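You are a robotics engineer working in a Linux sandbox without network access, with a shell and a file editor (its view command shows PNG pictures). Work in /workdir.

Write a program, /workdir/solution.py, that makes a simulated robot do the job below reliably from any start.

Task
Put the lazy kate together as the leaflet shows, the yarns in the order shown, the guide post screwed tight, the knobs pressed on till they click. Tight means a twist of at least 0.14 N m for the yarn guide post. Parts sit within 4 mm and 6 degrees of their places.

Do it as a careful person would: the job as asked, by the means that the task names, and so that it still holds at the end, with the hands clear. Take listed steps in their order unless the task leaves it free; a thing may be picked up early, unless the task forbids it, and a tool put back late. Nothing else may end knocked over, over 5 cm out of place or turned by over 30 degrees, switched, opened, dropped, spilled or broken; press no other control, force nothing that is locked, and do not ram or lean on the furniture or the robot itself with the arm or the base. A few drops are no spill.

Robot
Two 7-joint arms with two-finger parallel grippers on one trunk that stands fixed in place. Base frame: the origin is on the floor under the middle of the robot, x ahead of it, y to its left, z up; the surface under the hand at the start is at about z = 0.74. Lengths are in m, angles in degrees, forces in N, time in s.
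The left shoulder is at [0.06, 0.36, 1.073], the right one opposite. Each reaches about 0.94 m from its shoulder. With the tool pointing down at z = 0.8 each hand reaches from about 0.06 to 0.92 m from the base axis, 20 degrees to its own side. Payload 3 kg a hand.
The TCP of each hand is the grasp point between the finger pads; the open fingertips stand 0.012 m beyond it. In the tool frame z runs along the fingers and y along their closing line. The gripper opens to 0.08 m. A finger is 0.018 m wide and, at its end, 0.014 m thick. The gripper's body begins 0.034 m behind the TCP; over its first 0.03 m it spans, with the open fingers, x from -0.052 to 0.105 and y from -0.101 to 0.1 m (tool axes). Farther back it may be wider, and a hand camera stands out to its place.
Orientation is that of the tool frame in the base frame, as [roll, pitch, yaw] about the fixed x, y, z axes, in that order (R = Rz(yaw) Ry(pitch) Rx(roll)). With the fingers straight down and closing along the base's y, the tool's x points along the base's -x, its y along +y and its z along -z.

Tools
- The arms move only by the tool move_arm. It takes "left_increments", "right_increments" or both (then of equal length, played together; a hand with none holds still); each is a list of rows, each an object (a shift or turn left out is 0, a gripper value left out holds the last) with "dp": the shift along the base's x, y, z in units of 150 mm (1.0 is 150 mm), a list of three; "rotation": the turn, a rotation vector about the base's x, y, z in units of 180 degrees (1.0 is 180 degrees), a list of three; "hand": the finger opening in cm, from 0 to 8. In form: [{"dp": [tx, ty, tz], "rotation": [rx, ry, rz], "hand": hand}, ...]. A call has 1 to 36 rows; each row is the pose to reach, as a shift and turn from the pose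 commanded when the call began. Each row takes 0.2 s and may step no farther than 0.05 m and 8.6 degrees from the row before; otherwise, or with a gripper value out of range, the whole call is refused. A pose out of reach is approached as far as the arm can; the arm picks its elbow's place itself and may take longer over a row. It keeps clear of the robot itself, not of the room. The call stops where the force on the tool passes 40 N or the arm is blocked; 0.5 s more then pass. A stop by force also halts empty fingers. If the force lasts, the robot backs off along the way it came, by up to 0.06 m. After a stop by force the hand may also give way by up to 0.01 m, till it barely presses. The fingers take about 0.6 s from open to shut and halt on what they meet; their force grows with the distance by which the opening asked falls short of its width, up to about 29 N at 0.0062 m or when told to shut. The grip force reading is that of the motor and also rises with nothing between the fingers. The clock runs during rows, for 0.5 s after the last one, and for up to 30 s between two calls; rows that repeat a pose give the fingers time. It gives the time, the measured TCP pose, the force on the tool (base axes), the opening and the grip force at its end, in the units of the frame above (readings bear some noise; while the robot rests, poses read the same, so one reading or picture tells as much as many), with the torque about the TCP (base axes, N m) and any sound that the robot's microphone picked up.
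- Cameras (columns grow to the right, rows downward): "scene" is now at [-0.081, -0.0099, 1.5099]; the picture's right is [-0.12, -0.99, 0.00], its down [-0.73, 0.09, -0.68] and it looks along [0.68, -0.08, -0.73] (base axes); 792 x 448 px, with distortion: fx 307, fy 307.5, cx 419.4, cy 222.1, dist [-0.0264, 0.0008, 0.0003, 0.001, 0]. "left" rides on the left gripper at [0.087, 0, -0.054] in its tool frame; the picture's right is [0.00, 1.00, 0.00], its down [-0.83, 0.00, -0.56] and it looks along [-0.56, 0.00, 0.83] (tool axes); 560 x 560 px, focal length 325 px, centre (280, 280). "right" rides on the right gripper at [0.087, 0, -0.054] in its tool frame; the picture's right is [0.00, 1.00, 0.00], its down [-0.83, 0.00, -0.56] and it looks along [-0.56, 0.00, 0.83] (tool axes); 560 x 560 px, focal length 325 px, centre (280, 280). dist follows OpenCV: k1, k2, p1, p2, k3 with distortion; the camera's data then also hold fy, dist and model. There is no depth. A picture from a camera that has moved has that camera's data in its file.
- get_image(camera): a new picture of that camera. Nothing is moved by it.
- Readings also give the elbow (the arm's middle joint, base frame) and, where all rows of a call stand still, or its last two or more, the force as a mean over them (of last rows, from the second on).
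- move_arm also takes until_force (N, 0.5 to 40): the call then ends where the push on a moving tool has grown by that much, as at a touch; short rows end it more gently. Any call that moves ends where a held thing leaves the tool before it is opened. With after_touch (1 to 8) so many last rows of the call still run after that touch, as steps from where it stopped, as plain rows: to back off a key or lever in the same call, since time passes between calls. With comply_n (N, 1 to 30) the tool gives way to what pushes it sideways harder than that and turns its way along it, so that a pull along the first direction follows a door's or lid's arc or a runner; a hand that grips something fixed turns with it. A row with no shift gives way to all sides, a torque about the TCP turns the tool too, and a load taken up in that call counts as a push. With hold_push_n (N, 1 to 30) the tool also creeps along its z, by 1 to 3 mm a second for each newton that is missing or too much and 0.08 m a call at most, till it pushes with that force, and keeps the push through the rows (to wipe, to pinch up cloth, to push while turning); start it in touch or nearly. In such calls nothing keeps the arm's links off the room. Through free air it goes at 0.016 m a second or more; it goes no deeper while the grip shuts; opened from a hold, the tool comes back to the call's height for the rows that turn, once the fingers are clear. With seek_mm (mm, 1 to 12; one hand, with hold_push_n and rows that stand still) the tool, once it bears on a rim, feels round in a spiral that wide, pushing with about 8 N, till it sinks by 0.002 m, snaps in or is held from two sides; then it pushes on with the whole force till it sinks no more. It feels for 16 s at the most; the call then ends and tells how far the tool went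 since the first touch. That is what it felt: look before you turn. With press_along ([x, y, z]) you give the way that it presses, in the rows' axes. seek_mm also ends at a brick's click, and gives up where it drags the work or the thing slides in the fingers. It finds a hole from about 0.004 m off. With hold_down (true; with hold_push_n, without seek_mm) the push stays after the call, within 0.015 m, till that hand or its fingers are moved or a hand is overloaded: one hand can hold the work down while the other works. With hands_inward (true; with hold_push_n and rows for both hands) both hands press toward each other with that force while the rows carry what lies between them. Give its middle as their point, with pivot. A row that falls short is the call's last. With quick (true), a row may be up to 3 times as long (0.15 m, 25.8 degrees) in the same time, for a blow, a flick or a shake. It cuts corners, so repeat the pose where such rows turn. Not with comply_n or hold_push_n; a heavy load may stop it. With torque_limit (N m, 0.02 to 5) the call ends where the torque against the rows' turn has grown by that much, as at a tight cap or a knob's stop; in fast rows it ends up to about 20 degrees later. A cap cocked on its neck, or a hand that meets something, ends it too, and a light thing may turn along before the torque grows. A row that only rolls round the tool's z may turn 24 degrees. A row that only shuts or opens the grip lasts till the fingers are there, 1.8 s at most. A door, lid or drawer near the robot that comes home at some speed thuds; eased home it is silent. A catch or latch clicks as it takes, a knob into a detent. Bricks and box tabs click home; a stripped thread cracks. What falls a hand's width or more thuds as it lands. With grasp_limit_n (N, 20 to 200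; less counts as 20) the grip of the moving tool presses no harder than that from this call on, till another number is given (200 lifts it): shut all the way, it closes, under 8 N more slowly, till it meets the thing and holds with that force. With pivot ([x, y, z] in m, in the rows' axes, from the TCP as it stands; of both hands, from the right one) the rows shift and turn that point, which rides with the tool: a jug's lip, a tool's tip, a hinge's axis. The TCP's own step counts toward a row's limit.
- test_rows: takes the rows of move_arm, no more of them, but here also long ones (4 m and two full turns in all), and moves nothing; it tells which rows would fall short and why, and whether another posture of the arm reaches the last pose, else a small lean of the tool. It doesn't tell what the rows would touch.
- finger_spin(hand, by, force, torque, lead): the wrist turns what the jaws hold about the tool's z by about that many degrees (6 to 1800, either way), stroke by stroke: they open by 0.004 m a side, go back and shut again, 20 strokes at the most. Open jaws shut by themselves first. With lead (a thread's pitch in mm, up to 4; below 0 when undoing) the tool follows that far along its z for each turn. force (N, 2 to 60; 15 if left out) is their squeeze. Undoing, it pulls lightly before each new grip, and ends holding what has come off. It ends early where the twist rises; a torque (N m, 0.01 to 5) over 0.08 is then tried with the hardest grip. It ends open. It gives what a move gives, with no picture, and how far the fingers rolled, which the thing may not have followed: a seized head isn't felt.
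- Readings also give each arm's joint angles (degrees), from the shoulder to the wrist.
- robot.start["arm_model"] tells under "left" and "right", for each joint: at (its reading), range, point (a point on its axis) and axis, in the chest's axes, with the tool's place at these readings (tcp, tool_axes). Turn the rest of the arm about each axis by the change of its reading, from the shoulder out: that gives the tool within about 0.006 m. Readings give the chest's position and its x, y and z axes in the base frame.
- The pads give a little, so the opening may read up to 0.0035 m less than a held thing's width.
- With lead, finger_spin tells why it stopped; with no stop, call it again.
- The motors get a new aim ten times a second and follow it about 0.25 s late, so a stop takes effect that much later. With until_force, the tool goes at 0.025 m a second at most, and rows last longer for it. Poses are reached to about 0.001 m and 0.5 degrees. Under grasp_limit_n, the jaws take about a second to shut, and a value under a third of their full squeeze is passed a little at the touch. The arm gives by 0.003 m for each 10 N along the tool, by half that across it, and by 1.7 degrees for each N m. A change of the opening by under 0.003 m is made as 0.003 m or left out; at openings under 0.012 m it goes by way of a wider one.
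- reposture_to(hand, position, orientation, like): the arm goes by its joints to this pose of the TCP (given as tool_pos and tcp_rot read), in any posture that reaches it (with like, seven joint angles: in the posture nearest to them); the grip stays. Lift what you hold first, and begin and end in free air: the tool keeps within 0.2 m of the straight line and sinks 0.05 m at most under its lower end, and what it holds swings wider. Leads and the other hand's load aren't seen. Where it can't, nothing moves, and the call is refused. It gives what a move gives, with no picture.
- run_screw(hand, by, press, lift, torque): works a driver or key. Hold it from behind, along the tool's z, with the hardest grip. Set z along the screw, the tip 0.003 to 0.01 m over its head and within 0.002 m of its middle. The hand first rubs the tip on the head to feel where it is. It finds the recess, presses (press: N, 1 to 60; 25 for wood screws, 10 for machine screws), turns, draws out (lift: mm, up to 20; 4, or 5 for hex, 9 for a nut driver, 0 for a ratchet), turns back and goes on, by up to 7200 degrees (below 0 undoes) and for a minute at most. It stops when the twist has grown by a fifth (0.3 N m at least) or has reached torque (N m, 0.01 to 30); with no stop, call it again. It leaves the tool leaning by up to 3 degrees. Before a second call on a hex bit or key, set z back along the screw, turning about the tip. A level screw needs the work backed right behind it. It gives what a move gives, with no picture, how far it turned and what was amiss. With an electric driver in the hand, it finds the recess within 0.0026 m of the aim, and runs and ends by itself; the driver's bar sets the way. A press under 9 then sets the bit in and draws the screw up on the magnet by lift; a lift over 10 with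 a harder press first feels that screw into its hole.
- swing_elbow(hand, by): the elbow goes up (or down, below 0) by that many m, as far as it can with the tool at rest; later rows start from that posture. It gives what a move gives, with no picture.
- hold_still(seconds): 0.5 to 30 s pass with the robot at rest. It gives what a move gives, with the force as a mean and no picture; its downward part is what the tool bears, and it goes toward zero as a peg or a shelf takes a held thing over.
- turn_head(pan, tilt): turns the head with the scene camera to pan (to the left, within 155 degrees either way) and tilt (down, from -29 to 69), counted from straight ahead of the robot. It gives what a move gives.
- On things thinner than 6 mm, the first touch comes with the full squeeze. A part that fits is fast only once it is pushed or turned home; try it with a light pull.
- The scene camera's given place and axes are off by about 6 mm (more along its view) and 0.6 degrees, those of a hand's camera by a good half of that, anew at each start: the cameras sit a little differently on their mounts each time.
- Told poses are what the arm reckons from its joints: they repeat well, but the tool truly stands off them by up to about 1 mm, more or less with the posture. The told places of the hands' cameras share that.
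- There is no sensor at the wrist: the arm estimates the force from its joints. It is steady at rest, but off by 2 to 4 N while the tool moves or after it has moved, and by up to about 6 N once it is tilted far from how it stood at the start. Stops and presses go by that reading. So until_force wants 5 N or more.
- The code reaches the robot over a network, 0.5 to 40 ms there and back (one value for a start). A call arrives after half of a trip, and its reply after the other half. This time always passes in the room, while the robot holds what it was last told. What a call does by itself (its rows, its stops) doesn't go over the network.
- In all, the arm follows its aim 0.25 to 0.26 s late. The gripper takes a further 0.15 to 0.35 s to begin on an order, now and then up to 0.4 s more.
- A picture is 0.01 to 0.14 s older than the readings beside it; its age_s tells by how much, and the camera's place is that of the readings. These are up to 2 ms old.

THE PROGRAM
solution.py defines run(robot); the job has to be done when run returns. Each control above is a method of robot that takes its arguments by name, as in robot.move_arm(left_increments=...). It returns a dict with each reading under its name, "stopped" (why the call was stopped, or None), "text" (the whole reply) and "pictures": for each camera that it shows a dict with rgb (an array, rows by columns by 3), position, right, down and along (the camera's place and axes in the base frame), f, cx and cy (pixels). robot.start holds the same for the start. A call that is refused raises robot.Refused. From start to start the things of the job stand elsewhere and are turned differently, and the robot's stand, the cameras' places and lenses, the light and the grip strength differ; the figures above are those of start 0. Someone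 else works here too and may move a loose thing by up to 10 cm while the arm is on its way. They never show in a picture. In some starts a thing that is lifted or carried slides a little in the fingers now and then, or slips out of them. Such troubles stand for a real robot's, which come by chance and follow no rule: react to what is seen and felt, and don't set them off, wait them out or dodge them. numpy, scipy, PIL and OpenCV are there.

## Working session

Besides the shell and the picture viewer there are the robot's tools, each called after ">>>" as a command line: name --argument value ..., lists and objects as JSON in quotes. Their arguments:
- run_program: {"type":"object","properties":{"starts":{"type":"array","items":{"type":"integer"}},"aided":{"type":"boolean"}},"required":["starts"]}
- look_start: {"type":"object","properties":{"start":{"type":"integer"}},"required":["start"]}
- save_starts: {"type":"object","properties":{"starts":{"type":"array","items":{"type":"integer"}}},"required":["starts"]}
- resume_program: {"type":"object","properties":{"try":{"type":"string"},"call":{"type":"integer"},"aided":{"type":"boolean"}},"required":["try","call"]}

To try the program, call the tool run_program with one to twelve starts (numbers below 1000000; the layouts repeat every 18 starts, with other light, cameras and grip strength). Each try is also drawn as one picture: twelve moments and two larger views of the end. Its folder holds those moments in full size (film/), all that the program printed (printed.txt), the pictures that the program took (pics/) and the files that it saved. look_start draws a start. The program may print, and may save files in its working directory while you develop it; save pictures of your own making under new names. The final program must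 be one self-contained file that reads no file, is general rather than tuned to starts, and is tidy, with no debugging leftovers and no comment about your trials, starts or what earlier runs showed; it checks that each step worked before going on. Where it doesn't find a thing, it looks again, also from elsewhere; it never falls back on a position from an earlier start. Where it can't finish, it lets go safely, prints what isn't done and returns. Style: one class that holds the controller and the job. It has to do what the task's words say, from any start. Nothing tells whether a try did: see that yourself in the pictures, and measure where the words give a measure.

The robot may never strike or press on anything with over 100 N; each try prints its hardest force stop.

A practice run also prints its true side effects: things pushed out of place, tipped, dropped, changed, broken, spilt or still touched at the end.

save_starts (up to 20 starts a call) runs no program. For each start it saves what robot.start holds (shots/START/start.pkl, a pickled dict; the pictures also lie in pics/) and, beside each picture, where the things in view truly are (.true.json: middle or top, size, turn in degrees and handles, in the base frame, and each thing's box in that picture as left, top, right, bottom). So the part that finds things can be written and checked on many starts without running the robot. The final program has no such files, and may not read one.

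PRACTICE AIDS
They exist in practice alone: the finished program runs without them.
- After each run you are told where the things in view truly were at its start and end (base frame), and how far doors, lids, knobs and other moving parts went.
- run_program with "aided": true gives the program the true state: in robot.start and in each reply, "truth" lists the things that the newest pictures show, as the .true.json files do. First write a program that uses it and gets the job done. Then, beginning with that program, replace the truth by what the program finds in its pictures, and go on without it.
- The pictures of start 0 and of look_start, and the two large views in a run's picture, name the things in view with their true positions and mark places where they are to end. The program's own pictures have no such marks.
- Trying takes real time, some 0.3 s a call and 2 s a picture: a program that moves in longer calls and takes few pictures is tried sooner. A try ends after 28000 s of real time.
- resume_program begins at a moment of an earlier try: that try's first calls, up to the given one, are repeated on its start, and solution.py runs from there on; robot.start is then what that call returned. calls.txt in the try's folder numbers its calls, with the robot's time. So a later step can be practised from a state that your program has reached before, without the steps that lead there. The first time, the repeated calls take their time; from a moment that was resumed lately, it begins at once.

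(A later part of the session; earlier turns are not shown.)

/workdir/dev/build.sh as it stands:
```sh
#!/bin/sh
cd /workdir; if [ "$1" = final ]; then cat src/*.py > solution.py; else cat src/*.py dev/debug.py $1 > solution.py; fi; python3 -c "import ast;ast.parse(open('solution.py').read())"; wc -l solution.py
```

```bash
cd /workdir && cat src/f_job.py | head -420
```

```text
# ---------------------------------------------------------------------------- the job
TRAVEL_STEP, CARRY_STEP, GENTLE_STEP, FEELING_STEP = 40 * MM, 25 * MM, 6 * MM, 2.5 * MM
GRIP_SLACK = 6 * MM         # how much less than a held part's width the opening may read
CALIBRATION_LOOKS = [(0, -20, 0.22), (-70, 0, 0.2), (-70, 25, 0.24), (0, 20, 0.2), (70, 25, 0.24),
                     (70, 0, 0.2)]
# Looks over the table, as (x, y) from the board's middle, yaw and tilt, for the left hand's half.
FIRST_LOOKS = [(0.06, 0.08, 0, 20), (0.06, 0.30, 0, 20)]
FURTHER_LOOKS = [(0.08, 0.30, -80, 15), (0.08, 0.12, 80, 15), (-0.18, 0.30, 0, 25),
                 (-0.18, 0.05, 0, 25), (0.22, 0.34, 0, 5)]


class KateAssembler:
    """Takes the robot through the leaflet's steps, and keeps track of where everything is.

    A step that goes wrong raises RuntimeError. It is then tried again from what is found.
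    """

    def __init__(self, robot):
        self.robot = robot
        self.troubles = (RuntimeError, ValueError, robot.Refused)
        self.hands = [Record(name=name, side=side, shoulder=np.array([0.06, 0.36 * side, 1.073]),
                             mount=np.zeros(6), white=None, held=None, parked=False)
                      for name, side in (("right", -1), ("left", 1))]
        self.base = self.board = self.leaflet = self.yarns = None
        self.loose = []         # the parts that lie about
        self.entered = None     # the seat into which a part has been put but not yet been seen
        self.done = []          # the seats whose part is fast and was seen to sit right
        self.doubts = []        # points where things were not as they had been seen
        self.stuck = []         # the points where a part couldn't be taken, once for each try
        self.dead_ends = []     # poses that a hand set out for but didn't get to
        self.illusions = []     # what looked like parts from afar, but not from close by
        self.allowance = 0.0    # how much worse than usual a part may look, once one isn't found
        self.misses = 0         # how often the part in the hand has failed to go in
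        self.blocked = None     # the point that the part in the hand is being moved away from
        self.fastened = False   # whether the last part was felt to be tight or heard to click
        self.take_readings(robot.start)

    # ------------------------------------------------------------------------ the robot
    def take_readings(self, reply):
        for hand in self.hands:
            if f"{hand.name}_tool_pos" in reply:
                angles = reply[f"{hand.name}_tcp_rot"]
                hand.tool = pose(reply[f"{hand.name}_tool_pos"],
                                 Rotation.from_euler("xyz", angles, degrees=True).as_matrix())
                hand.gap = reply[f"{hand.name}_finger_gap"]
                hand.force = np.array(reply[f"{hand.name}_ft_force"])
                hand.elbow = np.array(reply[f"{hand.name}_elbow"])
                hand.joints = reply[f"{hand.name}_joint angles"]

    def call(self, control, **arguments):
        reply = getattr(self.robot, control)(**arguments)
        self.take_readings(reply)
        if hand := self.holder():
            if hand.gap < hand.held.shape.width - GRIP_SLACK:
                self.lose_part(hand)
        if "snap" in reply["text"] or "click" in reply["text"]:
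            self.fastened = True
        return reply

    def play(self, hand, rows, **options):
        return self.call("move_arm", **{f"{hand.name}_increments": rows}, **options)

    def move(self, hand, waypoints, step, gap=None, **options):
        """Move through some poses; tell why the move was stopped, if it was."""
        hand.parked = False
        path = path_through(hand, waypoints, step)
        for first in range(0, len(path), 20):
            rows = rows_for(hand, path[first:first + 20])
            if gap is not None and abs(gap - hand.gap) > 3 * MM:
                rows[0]["hand"] = 100.0 * gap
            if stopped := self.play(hand, rows, **options)["stopped"]:
                return stopped
        return None

    def go(self, hand, waypoints, step, gap=None):
        """Move through free air; draw back upward from anything that is met on the way."""
        stopped = self.move(hand, waypoints, step, gap)
        if stopped or np.linalg.norm(hand.tool.p - waypoints[-1].p) > 10 * MM:
            point = hand.tool.p
            if stopped or np.linalg.norm(hand.force) > 12.0:
                self.move(hand, [shifted(hand.tool, 50 * MM * UP)], 2 * GENTLE_STEP)
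            self.look_again_at(point, f"the {hand.name} arm didn't get there: {stopped}")

    def lower(self, hand, waypoints, step, force):
        """Go down through some poses, and stop at what is touched twice at the same height."""
        touched_at = np.inf
        while self.move(hand, waypoints, step, until_force=force):
            height = hand.tool.p[2]
            if height < waypoints[-1].p[2] + 4 * MM or height > touched_at - MM:
                return
            touched_at = height
            waypoints = [w for w in waypoints if w.p[2] < height]
            self.move(hand, [shifted(hand.tool, 3 * MM * UP)], GENTLE_STEP)

    def grip(self, hand, gap):
        self.play(hand, [{"hand": 100.0 * gap}])

    def reachable(self, hand, waypoints):
        path = path_through(hand, waypoints, 1.0)
        some = [path[i] for i in np.unique(np.linspace(0, len(path) - 1, 36).round().astype(int))]
        reply = self.robot.test_rows(**{f"{hand.name}_increments": rows_for(hand, some)})
        return not any("would fall short" in key for key in reply)

    def set_out(self, hand, plans, gap=None):
        """Go to the first pose of the best plan that the arm can carry out, and give that plan."""
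        for other in self.hands:
            if other is not hand:
                self.park(other)
        return self.travel(hand, plans, gap)

    def travel(self, hand, plans, gap):
        """Move fast only at a safe height, and feel the way down from there."""
        start = lifted(hand.tool, max(gap or 0.0, hand.gap), hand.held)
        if start.p[2] > hand.tool.p[2] + 2 * MM:
            self.go(hand, [start], CARRY_STEP)
        self.ease_arm(hand)
        scene, widest = self.scene(), max(gap or 0.0, hand.gap)
        for plan in islice(plans, 60):
            goal = plan.poses[0]
            if any(much_alike(goal, dead_end) for dead_end in self.dead_ends):
                continue
            waypoints = route(scene, hand, lifted(goal, widest, hand.held), widest)
            if waypoints and self.reachable(hand, waypoints + plan.poses):
                self.dead_ends.append(goal)
                self.go(hand, waypoints, CARRY_STEP if hand.held else TRAVEL_STEP, gap)
                if waypoints[-1].p[2] > goal.p[2] + MM:
                    self.lower(hand, [goal], GENTLE_STEP, 9.0)
                if hand.tool.p[2] > goal.p[2] + 6 * MM:
                    self.look_again_at(hand.tool.p, f"something is in the {hand.name} hand's way")
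                self.dead_ends.pop()
                return plan
        self.dead_ends = []
        raise RuntimeError(f"the {hand.name} hand finds no clear way")

    def ease_arm(self, hand):
        """Bring an arm back to its usual posture if its shoulder has wound up or its elbow sunk."""
        if max(abs(hand.joints[0]), abs(hand.joints[2])) > (150 if hand.held else 115):
            high_up = within_reach(hand, pose([*hand.tool.p[:2], 1.08], hand.tool.R))
            self.move(hand, [high_up], CARRY_STEP)
            self.call("reposture_to", hand=hand.name, position=[0.5, 0.36 * hand.side, 1.08],
                      orientation=[180.0, 0.0, 180.0], like=[0, -15, 0, 140, 0, 50, 0])
        elif elbow_lean(hand) > 35 and hand.tool.R[2, 2] < -0.8:
            self.call("swing_elbow", hand=hand.name, by=0.3)

    def park(self, hand):
        if not hand.parked:
            places = [pose([0.40, 0.46 * hand.side, z], attitude(yaw, 0))
                      for z, yaw in product((1.05, 1.0), (0, -40 * hand.side))]
            self.travel(hand, (Record(poses=[place]) for place in places), None)
            hand.parked = True

    def look(self, hand):
        """A picture from a hand's camera, with the hand's own parts marked as hidden."""
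        picture = self.call("get_image", camera=hand.name)["pictures"][hand.name]
        view = make_view(picture, hand.mount)
        view.tool = hand.tool
        if hand.white is not None:
            view.white = hand.white
        for corners in box_corners(hand_boxes(hand.gap)[:5]):
            mask_out(view, to_world(hand.tool, corners))
        return view

    def overview(self, hand, target, yaw, tilt, distance=0.40):
        self.set_out(hand, overview_plans(hand, target, yaw, tilt, distance),
                     None if hand.held else WIDE_OPEN)
        return self.look(hand)

    def close_look(self, hand, part, radius, earlier):
        self.set_out(hand, look_plans(self.scene(), hand, part, radius, earlier), WIDE_OPEN)
        return hiding_walls(self.look(hand), self.scene(), part)

    # ------------------------------------------------------------------------ what is where
    def holder(self):
        return next((hand for hand in self.hands if hand.held), None)

    def nearer_hand(self, point):
        """The hand at work, unless the point is far off for it and the other hand is nearer."""
        return min(self.hands, key=lambda hand: 0.1 * hand.parked
                   + max(np.linalg.norm((point - hand.shoulder)[:2]), 0.62))

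    def filled(self):
        return self.done + ([self.entered] if self.entered and not self.holder() else [])

    def seated(self, base):
        return [placed(seat.shape, compose(base, pose(seat.middle))) for seat in self.filled()]

    def scene(self):
        return make_scene(self.base, self.board, self.leaflet, self.loose + self.seated(self.base))

    def missing(self, shape):
        known = self.loose + self.filled() + [hand.held for hand in self.hands if hand.held]
        return sum(thing.shape is shape for thing in known) < shape.count

    def forget(self, part):
        self.loose = [other for other in self.loose if other is not part]

    def look_again_at(self, point, trouble):
        """Break off a step, to go on after a new look around a point."""
        self.doubts.append(point)
        raise RuntimeError(trouble)

    def lose_part(self, hand):
        """Let go of whatever the fingers have shut on instead of their part."""
        name, point = hand.held.shape.name, hand.tool.p
        self.let_go(hand, point[2])
        self.look_again_at(point, f"the {name} has slipped out of the fingers")

    def fit_base(self, hand, views, guess, give):
        """Fit the base to what the parts leave to be seen of it."""
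        parts = self.loose + self.seated(guess)
        return fit_flat([hiding(view, parts + carried(hand, view)) for view in views],
                        base_edges, guess, give)

    def find_base(self, hand):
        """Look for the base from above, first where it was last seen."""
        guess = self.base or pose([0.62, -0.05, TABLE_Z + BOARD_HEIGHT + BASE_HEIGHT])
        for aside, yaw in ((0.0, 0), (0.15, 0), (-0.15, 0), (0.0, -50 * hand.side)):
            middle = shifted(guess, np.array([0.0, aside, 0.0]))
            view = self.overview(hand, middle.p, yaw, 15)
            base = find_flat(view, base_edges, middle, (0.18, 0.22), range(-36, 37, 3))
            base = self.fit_base(hand, [view], base, 3 * MM)
            if base.score > 0.45:
                self.base = base
                return
        raise RuntimeError("the base isn't found")

    def calibrate(self, hand):
        """Find how a hand's camera truly sits, from looks at the bushes from several sides."""
        middle = to_world(self.base, BUSHES[1])
        ahead, views, pixels = heading(middle - hand.shoulder), [], []
        for yaw, tilt, distance in CALIBRATION_LOOKS:
            view = self.overview(hand, middle, ahead + yaw, tilt, distance)
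            base = find_flat(view, base_edges, self.base, (25 * MM, 25 * MM), range(-3, 4))
            bushes = [fit_bush([view], bush) for bush in to_world(base, BUSHES)]
            if min(bush.score for bush in bushes) > 0.35:
                views.append(view)
                pixels.append(project(view, [bush.p for bush in bushes]))
        if len(views) >= len(CALIBRATION_LOOKS) - 1:
            mount, base, error = calibrate(views, pixels, self.base)
            if error < 2.0:
                hand.mount, self.base = mount, base
                return
        self.find_base(hand)
        raise RuntimeError(f"the {hand.name} camera's pictures of the base don't agree")

    def find_board(self, hand):
        guess = pose(self.base.p - BASE_HEIGHT * UP)
        for yaw in (0, 40, -40):
            view = self.overview(hand, guess.p + [0.08, 0.0, 0.0], yaw, 20, 0.45)
            board = find_flat(view, board_edges, guess, (0.14, 0.14), range(-6, 7))
            if board.score > 0.45:
                self.board = pose([*board.p[:2], guess.p[2]], board.R)
                return view
        raise RuntimeError("the board isn't found")

    def balance_white(self, hand, view):
        """Take the colour of the grey board as this camera's white."""
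        points = to_world(self.board, level_grid((0, 0), BOARD_HALF, 0.0, 5 * MM)).reshape(-1, 3)
        bare = floor_under(self.scene().slabs, points) < self.board.p[2] + MM
        hand.white = np.median(tone_at(view, points[bare & in_sight(view, points)]), axis=0)
        view.white = hand.white

    def read_leaflet(self, hand):
        middle = to_world(self.board, [0.27, 0.0, 0.0]) * [1, 1, 0]
        middle[2] = TABLE_Z + LEAFLET_HALF[0] * np.sin(np.radians(LEAFLET_SLOPE)) + 4 * MM
        guess = pose(middle, self.board.R @ turn("y", -LEAFLET_SLOPE))
        for aside in (0.0, -0.12, 0.12):
            view = self.overview(hand, middle + [0.0, aside, 0.0], 0, -20)
            leaflet = find_flat(view, leaflet_edges, guess, (0.1, 0.2), range(-12, 13, 2))
            if leaflet.score > 0.42 and (yarns := read_yarns(view, leaflet)) is not None:
                self.leaflet, self.yarns = leaflet, yarns
                return
        raise RuntimeError("the leaflet can't be read")

    def add_parts(self, hand, target, yaw, tilt, distance=0.40):
        """Look at a stretch of the table: forget the parts that are gone, and add missing ones."""
        view = self.overview(hand, target, yaw, tilt, distance)
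        if hand.white is None:
            self.balance_white(hand, view)
        view = hiding(view, carried(hand, view))
        self.loose = [part for part in self.loose if not is_gone(view, self.scene(), part)]
        view = hiding(view, self.scene().parts)
        middle = np.r_[target[:2], TABLE_Z]
        for shape in filter(self.missing, (BOBBIN, KNOB, PAD, SPINDLE, POST)):
            for part in spot_parts(view, self.scene(), shape, middle, (0.7 * distance,) * 2,
                                   self.allowance):
                if not any(other.shape is shape and np.linalg.norm(other.p - part.p) < 20 * MM
                           and part.score < other.score + 0.1 for other in self.illusions):
                    self.loose.append(part)

    def sweep_table(self, hand, looks):
        for x, y, yaw, tilt in looks:
            if any(self.missing(seat.shape) for seat in SEATS):
                self.add_parts(hand, to_world(self.board, [x, y * hand.side, 0.0]),
                               yaw * hand.side, tilt)

    def search(self, rounds=(FIRST_LOOKS, FURTHER_LOOKS)):
        """Look for missing parts where they were last, and then all over the table."""
        while self.doubts:
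            target = np.r_[self.doubts.pop()[:2], self.board.p[2]]
            hand = self.nearer_hand(target)
            for yaw in (0, 70, -70):
                if yaw == 0 or any(self.missing(seat.shape) for seat in SEATS):
                    self.add_parts(hand, target, heading(target - hand.shoulder) + yaw, 18, 0.32)
        for looks in rounds:
            for hand in sorted(self.hands, key=lambda hand: hand.parked):
                self.sweep_table(hand, looks)

    def inspect(self, hand, part):
        """Measure a loose part from close by; give it anew."""
        shape = part.shape
        radius = 30 * MM if shape is SPINDLE and part.R[2, 2] < 0.9 else shape.radius
        views = [self.close_look(hand, part, radius, [])]
        while len(views) < 4:
            views.append(self.close_look(hand, part, radius, views))
            best, lead = refit_part(part, views, self.scene())
            if lead > 0.08 or best.score < 0.2:
                break
        self.forget(part)
        if best.score < 0.3 or best.colour < 0.35:
            self.illusions.append(part)
            self.look_again_at(part.p, f"the {shape.name} isn't where it was seen")
        if shape is not SPINDLE and best.R[2, 2] > np.cos(np.radians(6 if shape is KNOB else 4)):
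            best.R = np.eye(3)
        if shape is BOBBIN:
            best.yarn = yarn_of(best, views, self.yarns)
        self.loose.append(best)
        return best

    def follow_base(self, hand, views):
        """Refit the base to some pictures; look for it anew if it has been moved."""
        base = self.fit_base(hand, views, self.base, 1.5 * MM)
        if base.count < 40:
            return
        if base.score < 0.38 or np.linalg.norm(base.p - self.base.p) > 4 * MM:
            self.find_base(hand)
            raise RuntimeError("the base wasn't where it had been")
        self.base = base

    # ------------------------------------------------------------------------ taking parts
    def plans_for(self, hand, part, seat):
        """Grasps for a part: straight for its seat if that can be, else by way of a set-down."""
        scene = self.scene()
        if self.blocked is not None:
            yield from indirect_plans(scene, hand, part, self.set_down_plans(seat))
        elif any(any(direct_plans(scene, other, part, seat)) for other in self.hands):
            yield from direct_plans(scene, hand, part, seat)
        else:
            yield from indirect_plans(scene, hand, part, self.set_down_plans(seat))

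    def set_down_plans(self, seat):
        if self.blocked is not None:
            return lambda scene, hand, held: aside_plans(scene, hand, held, self.blocked)
        return lambda scene, hand, held: staging_plans(scene, self.hands, hand, held, seat)

    def best_hand(self, part, seat):
        offers = [(plan.cost, hand) for hand in self.hands
                  for plan in islice(self.plans_for(hand, part, seat), 1)]
        return min(offers, key=lambda offer: offer[0])[1] if offers else None

    def choose(self, seat):
        """The part for a seat: of those that fit, the one that stands straightest and nearest.

        But a fallen spindle is taken first, while the fewest others stand in the hand's way.
        """
        def fitting():
            return [part for part in self.loose if part.shape is seat.shape
                    and (seat.shape is not BOBBIN or part.yarn in (seat.index, None))]

        if not fitting():
            self.search()
        if not fitting():
            self.allowance, self.illusions = min(self.allowance + 0.08, 0.16), self.illusions[-1:]
            raise RuntimeError(f"no {seat.name} is found")
        goal, weight = to_world(self.base, seat.middle), 0.3 if seat.shape is SPINDLE else -0.3
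        return min(fitting(), key=lambda part: np.linalg.norm(part.p - goal) + weight * part.R[2, 2]
                   - (part.yarn == seat.index) + self.tries_at(part))

    def tries_at(self, part):
        return sum(np.linalg.norm(part.p - point) < 20 * MM for point in self.stuck)

    def fetch(self, seat):
        """Pick up the part for a seat; make room round it if there is no grasp, or two failed."""
        self.blocked = None
        part = self.choose(seat)
        part = self.inspect(self.nearer_hand(part.p), part)
        if seat.shape is BOBBIN and part.yarn != seat.index:
            return
        if self.tries_at(part) < 2 and (hand := self.best_hand(part, seat)):
            self.pick_up(hand, part, seat)
        else:
            self.make_room(part, seat)

    def make_room(self, part, seat):
        """Pick up a part that is in another's way, or else push that one clear."""
        self.stuck = [point for point in self.stuck if np.linalg.norm(part.p - point) > 20 * MM]
        self.blocked = part.p
        blockers, others = self.neighbours(part)
        ways = list(open_ways(self.scene(), self.hands, part))
        pushers = [hand for hand in self.hands if any(push_plans(self.scene(), hand, part, ways))]
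        for other in blockers if pushers else blockers + others:
            other = self.inspect(self.nearer_hand(other.p), other)
            if hand := self.best_hand(other, seat):
                return self.pick_up(hand, other, seat)
        if pushers:
            hand = min(pushers, key=lambda hand: stretch(hand, pose(part.p, DOWN)))
            return self.push(hand, part, ways)
        self.stuck.append(part.p)
        self.look_again_at(part.p, f"the {seat.name} can't be got at")

    def neighbours(self, part):
        """The loose parts near a part: those without which it could be gripped, and the others."""
        blockers, others = [], []
        for other in sorted(self.loose, key=lambda other: np.linalg.norm(other.p - part.p))[1:]:
            if other.shape is not SPINDLE and np.linalg.norm(other.p - part.p) < 0.17:
                freed = can_be_gripped(without(self.scene(), other), self.hands, part)
                (blockers if freed else others).append(other)
        return blockers, others
```

```bash
cd /workdir && cat src/f_job.py | sed -n 421,700p
```

```text
    def push(self, hand, part, ways):
        """Push a part out of a tight place."""
        _, start, end = self.set_out(hand, push_plans(self.scene(), hand, part, ways), 0.0).poses
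        self.lower(hand, [start], GENTLE_STEP, 9.0)
        if hand.tool.p[2] < start.p[2] + 3 * MM:
            self.move(hand, [end], GENTLE_STEP, until_force=9.0)
            self.move(hand, [shifted(hand.tool, 4 * MM * unit(start.p - end.p))], GENTLE_STEP)
        self.forget(part)
        self.look_again_at(part.p + (hand.tool.p - start.p) / 2,
                           f"the {part.shape.name} had to be pushed clear")

    def last_look(self, hand, part):
        """Make sure that a part is still under the hand; give the little by which it is off."""
        scene, view = self.scene(), self.look(hand)
        if share_in_sight(hiding_foreground(view, scene, part), part) < 0.3:
            return np.zeros(3)
        slack = (np.eye(3), [3 * MM, 3 * MM, 0.4 * MM, 0.5, 0.5, 0.5])
        seen = fit_part(part.shape, part, [hiding_walls(view, scene, part)], slack,
                        reaches=(8.0, 5.0, 3.0, 2.0, 1.5), floor=floor_for(part.shape, part, scene))
        shift = (seen.p - part.p) * [1, 1, 0]
        if seen.score < 0.4 * part.score or np.linalg.norm(shift) > 3.5 * MM:
            self.look_again_at(part.p, f"the {part.shape.name} isn't where it was")
        return shift

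    def pick_up(self, hand, part, seat):
        shape = part.shape
        plan = self.set_out(hand, self.plans_for(hand, part, seat), opening_for(shape))
        shift = self.last_look(hand, part)
        over, grasp = (shifted(tool, shift) for tool in plan.poses)
        if plan.gap < opening_for(shape):
            self.grip(hand, plan.gap)
        self.lower(hand, [shifted(over, -2 * MM * UP), grasp], GENTLE_STEP, 9.0)
        if np.linalg.norm(hand.tool.p - grasp.p) < 2.5 * MM:
            self.grip(hand, 0.0)
            if -GRIP_SLACK < hand.gap - shape.width < 3 * MM:
                self.forget(part)
                hand.held, self.fastened, self.misses = plan.held, False, 0
                hand.held.p = to_local(hand.tool, part.p + shift) * [1, 0, 1]
                self.go(hand, [shifted(grasp, (BUSH_DEPTH + 20 * MM) * UP)], GENTLE_STEP)
                if shape is POST:
                    self.measure_held(hand, [self.look(hand)])
                return
            self.grip(hand, plan.gap)
        self.stuck.append(part.p)
        self.go(hand, [over], GENTLE_STEP)
        self.look_again_at(part.p, f"the fingers didn't get round the {shape.name}")

    def measure_held(self, hand, views):
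        """Find how the part lies in the fingers."""
        held = fit_held(hand.held, views)
        if held.score > 0.15:
            hand.held = held

    # ------------------------------------------------------------------------ placing parts
    def let_go(self, hand, top):
        """Open the fingers, and lift them clear of some height."""
        shape, hand.held = hand.held.shape, None
        self.grip(hand, opening_for(shape))
        self.go(hand, [clear_above(hand.tool, top)], 2 * GENTLE_STEP)

    def set_down(self, hand, plans):
        plan = self.set_out(hand, plans(self.scene(), hand, hand.held))
        self.measure_held(hand, [self.look(hand)])
        touching = holding(hand.held, plan.spot, plan.yaw, plan.lean)
        self.lower(hand, [shifted(touching, 20 * MM * UP), shifted(touching, -MM * UP)],
                   FEELING_STEP, 6.0)
        if hand.tool.p[2] > touching.p[2] + 18 * MM:
            self.go(hand, [plan.poses[0]], GENTLE_STEP)
            self.look_again_at(plan.spot, f"something is under the {hand.held.shape.name}")
        self.loose.append(placed(plan.after.shape, plan.after, plan.after.yarn, score=0.0))
        self.let_go(hand, surface(plan.after)[:, 2].max())

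    def deliver(self, hand, seat):
        """Put the held part into its seat if it lies right for that, and else set it down."""
        self.entered = None
        if (self.blocked is None and self.misses < 3
                and any(insert_plans(self.scene(), hand, hand.held, seat))):
            self.insert(hand, seat)
        else:
            self.set_down(hand, self.set_down_plans(seat))

    def aim(self, hand, seat):
        """Measure the held part and its seat; give the plan, the seat's mouth and its axis."""
        plan = self.set_out(hand, insert_plans(self.scene(), hand, hand.held, seat))
        views = [self.look(hand)]
        self.go(hand, [plan.poses[1]], CARRY_STEP)
        views.append(self.look(hand))
        self.measure_held(hand, views)
        self.follow_base(hand, views)
        views = [hiding(view, carried(hand, view)) for view in views]
        mouth = axis = to_world(self.base, seat.mouth)
        if seat.shape is SPINDLE:
            mouth = axis = fit_bush(views, mouth).p
        elif seat.shape is not POST:
            mouth, score = fit_tip(views, self.base, seat)
            if score < 0.3:
                self.find_base(hand)
                raise RuntimeError(f"the spindle for the {seat.name} doesn't show")
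        return plan, mouth, axis

    def insert(self, hand, seat):
        plan, mouth, axis = self.aim(hand, seat)
        if not fit_to_insert(hand.held):
            return
        at_mouth, on_axis = (holding(hand.held, point, plan.yaw) for point in (mouth, axis))
        way = [shifted(at_mouth, -min(plan.depth + 2 * MM, 12 * MM) * UP)]
        if plan.depth > 12 * MM:
            way += [shifted(on_axis, -min(plan.depth, most) * UP) for most in (30 * MM, np.inf)]
        self.entered = seat
        self.go(hand, [shifted(at_mouth, 20 * MM * UP)], 2 * GENTLE_STEP)
        self.lower(hand, [shifted(at_mouth, 4 * MM * UP)] + way, FEELING_STEP, 7.0)
        if -3 * MM < at_mouth.p[2] - hand.tool.p[2] < seat.entry:
            self.play(hand, [{}] * 3, hold_push_n=8, seek_mm=3 + 2 * self.misses,
                      press_along=[0, 0, -1])
        if at_mouth.p[2] - hand.tool.p[2] < seat.entry:
            self.misses += 1
            self.go(hand, [shifted(hand.tool, 30 * MM * UP)], GENTLE_STEP)
            raise RuntimeError(f"the {seat.name} didn't go in")
        if seat.shape is KNOB:
            self.press(hand, 22.0)
        self.let_go(hand, max(mouth[2], to_world(self.base, seat.middle)[2] + seat.shape.length / 2)
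                    + (25 * MM if seat.shape is POST else 0.0))

    def press(self, hand, most):
        """Push down, a little harder each time, until a knob clicks; then ease off."""
        pushes = 0
        while not self.fastened and hand.force[2] < most and pushes < 8:
            self.play(hand, [{"dp": [0.0, 0.0, -1.5 * MM / 0.15]}] * 2)
            pushes += 1
        self.play(hand, [{"dp": [0.0, 0.0, max(hand.force[2], 0.0) * 0.3 * MM / 0.15]}])

    def from_above(self, hand, point, gap):
        """Take the hand, pointing straight down, to just above a point; give the pose there."""
        tools = [pose(point, attitude(easy_yaw(hand, point) + yaw, 0))
                 for yaw in (0, 30, -30, 60, -60)]
        plans = (Record(poses=[shifted(tool, 45 * MM * UP), tool]) for tool in tools)
        return self.set_out(hand, plans, gap).poses[1]

    def tighten(self, hand, post):
        """Screw the post down till it takes a twist well above what is asked."""
        head = post.p + UP * (POST.grip[0] - POST.length / 2)
        self.lower(hand, [self.from_above(hand, head, opening_for(POST))], GENTLE_STEP, 9.0)
        for _ in range(4):
            reply = self.call("finger_spin", hand=hand.name, by=1200, lead=1, torque=0.25, force=20)
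            if "torque asked for" in str(reply["stopped"]):
                self.fastened = True
                break
        self.grip(hand, opening_for(POST))
        self.go(hand, [shifted(hand.tool, 55 * MM * UP)], 2 * GENTLE_STEP)

    def press_home(self, hand, knob):
        """Press a knob on with the shut fingertips."""
        touching = self.from_above(hand, knob.p + UP * (KNOB.length / 2 + FINGERTIP), 0.0)
        self.lower(hand, [shifted(touching, 8 * MM * UP), shifted(touching, -3 * MM * UP)],
                   FEELING_STEP, 7.0)
        self.press(hand, 32.0)
        self.go(hand, [shifted(touching, 30 * MM * UP)], 2 * GENTLE_STEP)

    def examine(self, hand, seat):
        """The part in a seat as the pictures show it, or None."""
        expected, views = placed(seat.shape, compose(self.base, pose(seat.middle))), []
        for _ in range(2):
            views.append(self.close_look(hand, expected, max(seat.shape.radius, 15 * MM), views))
        self.follow_base(hand, views)
        home = compose(self.base, pose(seat.middle))
        slack = (np.eye(3), [2 * MM, 2 * MM, 3 * MM, 2.0, 2.0, 0.01])
        fits = [fit_part(seat.shape, shifted(home, rise * UP), views, slack, floor=self.base.p[2])
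                for rise in (0.0, 3 * MM, 6 * MM)]
        part = max(fits, key=lambda fit: fit.score)
        if seat.shape is BOBBIN:
            part.yarn = yarn_of(part, views, self.yarns)
        return part if part.score > 0.22 and part.colour > 0.3 else None

    def secure(self, seat):
        """Look at the part in a seat; make it fast if it isn't, and else note it as done."""
        place = to_world(self.base, seat.middle)
        hand = self.nearer_hand(place)
        part = self.examine(hand, seat)
        if part is None:
            self.entered = None
            self.look_again_at(place, f"the {seat.name} isn't in its place")
        off = to_local(self.base, part.p) - seat.middle
        if seat.shape is POST and not (self.fastened and off[2] < 2 * MM):
            self.tighten(hand, pose([*to_world(self.base, STUD)[:2], part.p[2]]))
        elif seat.shape is KNOB and not (self.fastened and off[2] < 2 * MM):
            self.press_home(hand, part)
        elif off[2] > 2.5 * MM:
            raise RuntimeError(f"the {seat.name} doesn't sit right down")
        elif part.yarn not in (None, seat.index):
            raise RuntimeError(f"the {seat.name} shows another yarn than the leaflet does")
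        else:
            self.done.append(seat)
            self.entered, self.dead_ends = None, []

    # ------------------------------------------------------------------------ the steps
    def persist(self, action, finished):
        """Repeat an action until something is finished, and carry on after setbacks."""
        setbacks = 0
        for _ in range(60):
            if finished():
                return
            try:
                action()
            except self.troubles as trouble:
                print(f"Setback: {trouble}")
                setbacks += 1
                if setbacks > 19:
                    break
        raise RuntimeError("too many setbacks")

    def get_ready(self):
        """Find the base, set up both cameras, and read the leaflet."""
        right, left = self.hands
        if not self.base:
            self.find_base(right)
        elif not right.mount.any():
            self.calibrate(right)
        elif not self.board:
            self.balance_white(right, self.find_board(right))
            self.loose = racked_spindles(self.board)
        elif not self.leaflet:
            self.read_leaflet(right)
            self.sweep_table(right, FIRST_LOOKS)
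        else:
            self.calibrate(left)
            self.sweep_table(left, FIRST_LOOKS)
            self.search([FURTHER_LOOKS])

    def advance(self, seat):
        """Do the next thing that a seat needs."""
        if self.doubts:
            self.search()
        elif hand := self.holder():
            self.deliver(hand, seat)
        elif self.entered:
            self.secure(seat)
        else:
            self.fetch(seat)

    def put_away(self, hand):
        """Set down what a hand still holds: on a free spot, or else right where it is."""
        self.blocked, self.entered = self.base.p, None
        try:
            self.set_down(hand, self.set_down_plans(None))
        except self.troubles:
            if hand.held:
                below = pose([*hand.tool.p[:2], TABLE_Z], hand.tool.R)
                self.lower(hand, [below], FEELING_STEP, 6.0)
                self.let_go(hand, hand.tool.p[2])

    def withdraw(self):
        """Leave both hands empty and clear of the work."""
        if hand := self.holder():
            self.put_away(hand)
        for hand in self.hands:
            self.park(hand)

    def assemble(self):
        try:
            self.persist(self.get_ready, lambda: self.hands[1].mount.any())
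            for seat in SEATS:
                self.persist(lambda: self.advance(seat), lambda: any(s is seat for s in self.done))
                print(f"The {seat.name} is in its place.")
        except RuntimeError as trouble:
            print(f"Giving up: {trouble}")
        try:
            self.persist(self.withdraw, lambda: all(hand.parked for hand in self.hands))
        except RuntimeError:
            print("The hands could not be drawn back.")
        left_over = [seat.name for seat in SEATS[len(self.done):]]
        print("Not done: " + ", ".join(left_over) if left_over else "The lazy kate is assembled.")


def run(robot):
    KateAssembler(robot).assemble()
```

```bash
cd /workdir && cat src/b_geom.py; cat dev/mg.py; cat dev/bf.py; cat dev/bf2.py
```

```text
# ---------------------------------------------------------------------------- geometry
def unit(v):
    return v / np.maximum(np.linalg.norm(v, axis=-1, keepdims=True), 1e-12)


def turn(axis, degrees):
    """The rotation about the x, y or z axis."""
    i = "xyz".index(axis)
    j, k = (i + 1) % 3, (i + 2) % 3
    axes = np.eye(3)
    axes[j, j] = axes[k, k] = np.cos(np.radians(degrees))
    axes[k, j], axes[j, k] = np.sin(np.radians(degrees)), -np.sin(np.radians(degrees))
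    return axes


def turn_between(a, b):
    """The rotation vector in degrees that takes the axes of pose a to those of pose b."""
    return Rotation.from_matrix(b.R @ a.R.T).as_rotvec(degrees=True)


def angle_between(a, b):
    return np.degrees(np.arccos(np.clip(unit(a) @ unit(b), -1.0, 1.0)))


def turn_onto(a, b):
    """The shortest rotation that takes direction a to direction b."""
    about = np.cross(a, b)
    if np.linalg.norm(about) < 1e-9:
        about = np.cross(a, [0.6, 0.8, 0.0] if abs(a[2]) > 0.5 else UP)
    return Rotation.from_rotvec(unit(about) * angle_between(a, b), degrees=True).as_matrix()


def heading(v):
    return np.degrees(np.arctan2(v[1], v[0]))


def pose(position, axes=None):
    return Record(p=np.array(position, float), R=np.eye(3) if axes is None else np.array(axes))


def to_world(frame, points):
    return frame.p + np.asarray(points) @ frame.R.T


def to_local(frame, points):
    return (np.asarray(points) - frame.p) @ frame.R


def compose(frame, inner):
    return pose(to_world(frame, inner.p), frame.R @ inner.R)


def relative(frame, outer):
    return pose(to_local(frame, outer.p), frame.R.T @ outer.R)


def shifted(frame, by):
    return pose(frame.p + by, frame.R)


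def placed(shape, frame, yarn=None, **facts):
    """A part of some kind at a pose; the pose is that of its middle, with z along its axis."""
    return Record(shape=shape, p=frame.p, R=frame.R, yarn=yarn, **facts)


def circle(radius, height, count):
    """Points of a level circle about the z axis, and its tangents there."""
    a = np.arange(count) * 2 * np.pi / count
    return (np.c_[radius * np.cos(a), radius * np.sin(a), np.full(count, height)],
            np.c_[-np.sin(a), np.cos(a), np.zeros(count)])


def segment(a, b, spacing):
    """Points along a straight edge, and its tangents there."""
    a, b = np.asarray(a, float), np.asarray(b, float)
    count = max(1, round(np.linalg.norm(b - a) / spacing))
    return a + np.outer((np.arange(count) + 0.5) / count, b - a), np.tile(unit(b - a), (count, 1))


def rectangle(half, spacing):
    corners = np.array([[1, 1, 0], [-1, 1, 0], [-1, -1, 0], [1, -1, 0]]) * np.r_[half, 0.0]
    return joined([segment(corners[i - 1], corners[i], spacing) for i in range(4)])


def joined(edges):
    return np.vstack([e[0] for e in edges]), np.vstack([e[1] for e in edges])


def moved(edges, by):
    return edges[0] + by, edges[1]


def base_edges(spacing):
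    rings = [moved(circle(BUSH_RADIUS, 0.0, round(0.2 / spacing)), bush) for bush in BUSHES]
    return joined(rings + [moved(rectangle(BASE_HALF, spacing), -0.7 * MM * UP)])


def board_edges(spacing):
    return joined([rectangle(BOARD_HALF, spacing),
                   moved(rectangle(RACK_HALF, spacing / 2), RACK_SLOTS[1])])


def leaflet_edges(spacing):
    rules = [((-0.14, y, 0), (0.122, y, 0)) for y in (-0.1, 0.0, 0.1)]
    rules += [((x, -0.2, 0), (x, 0.2, 0)) for x in (-0.009, 0.122)]
    return joined([rectangle(LEAFLET_HALF, spacing)] + [segment(*r, 2 * spacing) for r in rules])


def inside(shape, points):
    """Which points, given from the middle of a solid, lie within it."""
    r = np.round(np.hypot(points[..., 0], points[..., 1]) / shape.cell).astype(int)
    h = np.round((points[..., 2] + shape.height / 2) / shape.cell).astype(int)
    rows, columns = shape.section.shape
    return (h >= 0) & (h < rows) & (r < columns) & (shape.section[h % rows, r % columns] > 0)


def unhidden(shape, points, eye):
    """Which points on a solid are not hidden from the eye by the solid itself."""
    steps = np.arange(1.5 * MM, max(shape.height, 2 * shape.radius), 1.5 * MM)
    rays = points[:, None] + unit(eye - points)[:, None] * steps[:, None]
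    return ~inside(shape, rays).any(axis=1)


def outline(shape, eye, spacing=2 * MM):
    """The silhouette and the sharp rims of a solid as seen from the eye, all from its middle.

    A spindle looks alike all along, so its ends are given more points than its sides.
    """
    spacing, on_sides = (spacing / 3, 1.5 * spacing) if shape is SPINDLE else (spacing, spacing)
    corners = shape.corners - [0.0, shape.height / 2]
    distance, bearing = np.hypot(eye[0], eye[1]), np.arctan2(eye[1], eye[0])
    points, tangents, outward = [], [], []
    for i, (r, h) in enumerate(corners):
        before, after = shape.normals[i - 1], shape.normals[i]
        if r > 0:
            ring, along = circle(r, h, max(12, round(2 * np.pi * r / spacing)))
            radial = ring * [1, 1, 0] / r
            sight = np.c_[((eye - ring) * radial).sum(axis=1), np.full(len(ring), eye[2] - h)]
            faces = np.c_[sight @ before > 0, sight @ after > 0]
            convex = before[0] * after[1] - before[1] * after[0] > 0
            sharp = before @ after < np.cos(np.radians(shape.crease))
            keep = (faces.all(axis=1) & sharp) | (faces.any(axis=1) & ~faces.all(axis=1) & convex)
            mean = unit(before + after)
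            points.append(ring[keep])
            tangents.append(along[keep])
            outward.append((radial * mean[0] + UP * mean[1])[keep])
        r2, h2 = corners[(i + 1) % len(corners)]
        if after[0] > 0.05 and r + r2 > 0:
            cosine = (r - after[1] * (eye[2] - h) / after[0]) / max(distance, 1e-9)
            for side in (-1, 1) if abs(cosine) < 1 else ():
                a = bearing + side * np.arccos(cosine)
                radial = np.array([np.cos(a), np.sin(a), 0.0])
                line, along = segment(radial * r + UP * h, radial * r2 + UP * h2,
                                      on_sides if h2 - h > 20 * MM else spacing)
                points.append(line)
                tangents.append(along)
                outward.append(np.tile(radial * after[0] + UP * after[1], (len(line), 1)))
    points, tangents, outward = np.vstack(points), np.vstack(tangents), np.vstack(outward)
    keep = unhidden(shape, points + outward * 0.5 * MM, eye)
    return points[keep], tangents[keep]


def facing(shape, rings, eye):
    """Points on these (radius, height) rings of a solid, given in mm, that the eye sees well."""
    points = np.vstack([circle(r * MM, h * MM - shape.height / 2, 10)[0] for r, h in rings])
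    sight = unit(eye - points)
    return points[unhidden(shape, points, eye) & inside(shape, points - 1.5 * MM * sight)]


def eyelet_outline(eye):
    """The silhouette of the post's eyelet, which lies in the post's plane y = 0."""
    ring, along = (e @ turn("x", 90) for e in circle(EYELET.radius, 0.0, 32))
    ring = ring + UP * (EYELET.height - POST.length / 2)
    across = EYELET.wire * unit(np.cross(along, eye - ring))
    return joined([(ring + across, along), (ring - across, along)])


def surface(part):
    """Points spread over the outside of a part."""
    shape = part.shape
    heights = np.linspace(0.0, shape.height, int(shape.height / (6 * MM)) + 2)
    rows = shape.section.take(np.round(heights / shape.cell).astype(int), axis=0, mode="clip")
    radii = (rows * np.arange(rows.shape[1])).max(axis=1) * shape.cell
    rings = [(r, (h / shape.height - 0.5) * shape.length) for r, h in zip(radii, heights)]
    rings += [(inner, h) for r, h in (rings[0], rings[-1])
              for inner in np.arange(r - 10 * MM, 4 * MM, -10 * MM)]
    if shape is POST:
        rings += [(r * MM, EYELET.height - shape.length / 2 + h * MM) for r, h in ((9, 0), (4, 9))]
    return to_world(part, np.vstack([circle(r, h, 6 + int(r / MM))[0] for r, h in rings]))


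def drop_of(shape, axis):
    """How far a solid reaches below its middle when its axis points this way."""
    r, h = (shape.corners - [0.0, shape.height / 2]).T
    return np.max(r * np.hypot(axis[0], axis[1]) - h * axis[2] * shape.length / shape.height)


def at_rest(axis):
    """The upright or level direction that is nearest to an axis."""
    return unit(axis * ([0, 0, 1] if abs(axis[2]) > 0.7 else [1, 1, 0]))


def floor_under(slabs, points):
    """The height of the table, or of the highest of these (frame, half size) tops, under points."""
    floor = np.full(np.shape(points)[:-1], TABLE_Z)
    for frame, half in slabs:
        over = (np.abs(to_local(frame, points)[..., :2]) < half).all(axis=-1)
        floor = np.where(over, np.maximum(floor, frame.p[2]), floor)
    return floor


def hand_boxes(gap):
    """The hand as boxes (low corner, high corner) in the tool frame; the fingers come first."""
    g = gap / 2 / MM
    boxes = [[(-9, g, -9), (9, g + 15, 12)], [(-9, -g - 15, -9), (9, -g, 12)],
             [(-12, g + 7, -36), (12, g + 28, -6)], [(-12, -g - 28, -36), (12, -g - 7, -6)],
             [(-23, -102, -60), (23, 102, -34.5)],      # palm
             [(-32, -104, -110), (32, 104, -60)],       # body
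             [(-53, -21, -81), (-23, 21, -42)],         # block on the body's back
             [(70, -18, -82), (108, 18, -47)],          # camera
             [(20, -10, -100), (80, 10, -62)],          # its bracket
             [(-75, -75, -150), (75, 75, -112)],        # flange and cable
             [(-60, -60, -290), (60, 60, -150)]]        # wrist
    return np.array(boxes) * MM


def box_corners(boxes):
    return np.where(list(product((False, True), repeat=3)), boxes[:, 1:], boxes[:, :1])
exec(open('/workdir/dev/mc.py').read().split("if __name__")[0])
def case(kind,wall,i):
    shape=KINDS[kind]; rng=np.random.default_rng(i)
    k=rng.choice([j for j,s in enumerate(SEATS) if s.shape is shape]); base,board,leaf,seated=world(rng,k)
    leaf.p[0]=base.p[0]+rng.uniform(.285,.318); leaf.p[1]=base.p[1]+rng.uniform(-.06,.06)
    sc=make_scene(base,board,leaf,seated); b=base.p
    for _ in range(200):
        s=rng.uniform(-1,1)
        p,d={'leaf':(b+[.17,.2*s,0],[1,0,0]),'far':(b+[.15,.13*s,0],[-1,0,0]),'near':(b+[-.15,.13*s,0],[1,0,0]),'side':(b+[.05*s,-.22,0],[0,1,0]),'rack':(b+[.02,.27+.06*s,0],[1,0,0])}[wall]
        d=np.array(d,float); axis=turn('z',heading(d)+rng.choice([90,-90])+rng.uniform(-5,5))@[1,0,0]
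        if kind=='pad': axis=UP
        last=None
        for step in range(150):
            q=p+d*step*MM; q[2]=0; part=placed(shape,pose(q,turn_onto(UP,axis))); S=surface(part); q=q.copy(); q[2]=(floor_under(sc.slabs[1:2],S)-S[:,2]).max()
            part=placed(shape,pose(q,part.R)); S=surface(part)
            if (S[:,2]<floor_under(sc.slabs,S)-.001).any() or ((to_local(leaf,S)[:,2]<0.001)&(abs(S[:,1]-leaf.p[1])<.21)).any(): break
            last=part
        if last is not None: return sc,last,SEATS[k]
def solve2(sc0,part,seat):
    steps=[]
    for k in range(3):
        r=solve(sc0,part,seat); steps+=r
        return steps
if __name__=='__main__':
    n=int(sys.argv[3])
    for kind in sys.argv[1].split(','):
        for wall in sys.argv[2].split(','):
            out=[]; t0=time.time()
            for i in range(n):
                sc,part,seat=case(kind,wall,i); r=solve(sc,part,seat)
                out.append(f'F{i}(x{sc.base.p[0]:.2f},y{part.p[1]-sc.base.p[1]:.2f})' if r[-1] in('FAIL','LOOP') else 'P' if 'PUSH' in r[-1] else 'g')
            print(kind,wall,' '.join(out),f'{(time.time()-t0)/n:.0f}s',flush=True)
exec(open('/workdir/dev/mc.py').read().split("if __name__")[0])
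exec("if 1:\n"+"\n".join(" "+l for l in open('/workdir/dev/r2.py').read().split("if __name__")[0].split('\n')[2:])+"\n import re") if 0 else None
def case(run):
    f=sorted(glob.glob(f'/workdir/runs/{run}/v*.pk'))[-1]; v=pk(f); sc=pkscene(v.d); return v,sc
if __name__=='__main__':
  for run,shape,near in [('020_start1',KNOB,(.811,.032)),('020_start7',KNOB,(.781,.028)),('020_start3',KNOB,(.623,-.207)),('020_start5',KNOB,(.606,-.19)),('020_start17',POST,(.49,-.10))]:
    v,sc=case(run); part=min([p for p in sc.parts if p.shape is shape],key=lambda p:np.linalg.norm(p.p[:2]-near)); print(run,part.p.round(3),part.R[:,2].round(2),'leaflet',sc.leaflet.p.round(3))
    sc=without(sc,part); H=hands(); out=[]
    for yaw,tilt,roll,dx,dz in product(range(0,360,10),range(-70,71,10),(0,-15,15,-30,30),(0,-6,6),(0,5)):
        A=attitude(yaw,tilt,roll); tool=pose(part.p+A@[dx*MM,0,-dz*MM]+2*MM*UP,A); st=min(stretch(h,tool) for h in H)
        if st>.722: continue
        r=room(sc,tool,shape.width+8*MM)
        if r>-.0015: out.append((abs(tilt)/30+abs(roll)/10+abs(dx)/4+dz/4+max(st-.705,0)*100+(r<0),yaw,tilt,roll,dx,dz,round(st,3),round(r*1000,1)))
    print(len(out),[o[1:] for o in sorted(out)[:6]])
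exec(open('/workdir/dev/bf.py').read().split("\nif __name__")[0])
for run,shape,near,k in [('020_start1',KNOB,(.811,.032),10),('020_start7',KNOB,(.781,.028),12),('020_start3',KNOB,(.623,-.207),10),('020_start5',KNOB,(.606,-.19),10),('020_start17',POST,(.49,-.10),0)]:
    v,sc=case(run); part=min([p for p in sc.parts if p.shape is shape],key=lambda p:np.linalg.norm(p.p[:2]-near)); t0=time.time()
    print(run,solve(without(sc,part),part,SEATS[k]),round(time.time()-t0))
```

```bash
cd /workdir && dev/build.sh final && cp solution.py dev/final_b.py && cp -r src dev/src_031 && awk 'length>100' solution.py | wc -l && grep -n "open(\|pickle\|truth" solution.py
```

```text
2144 solution.py
0
```

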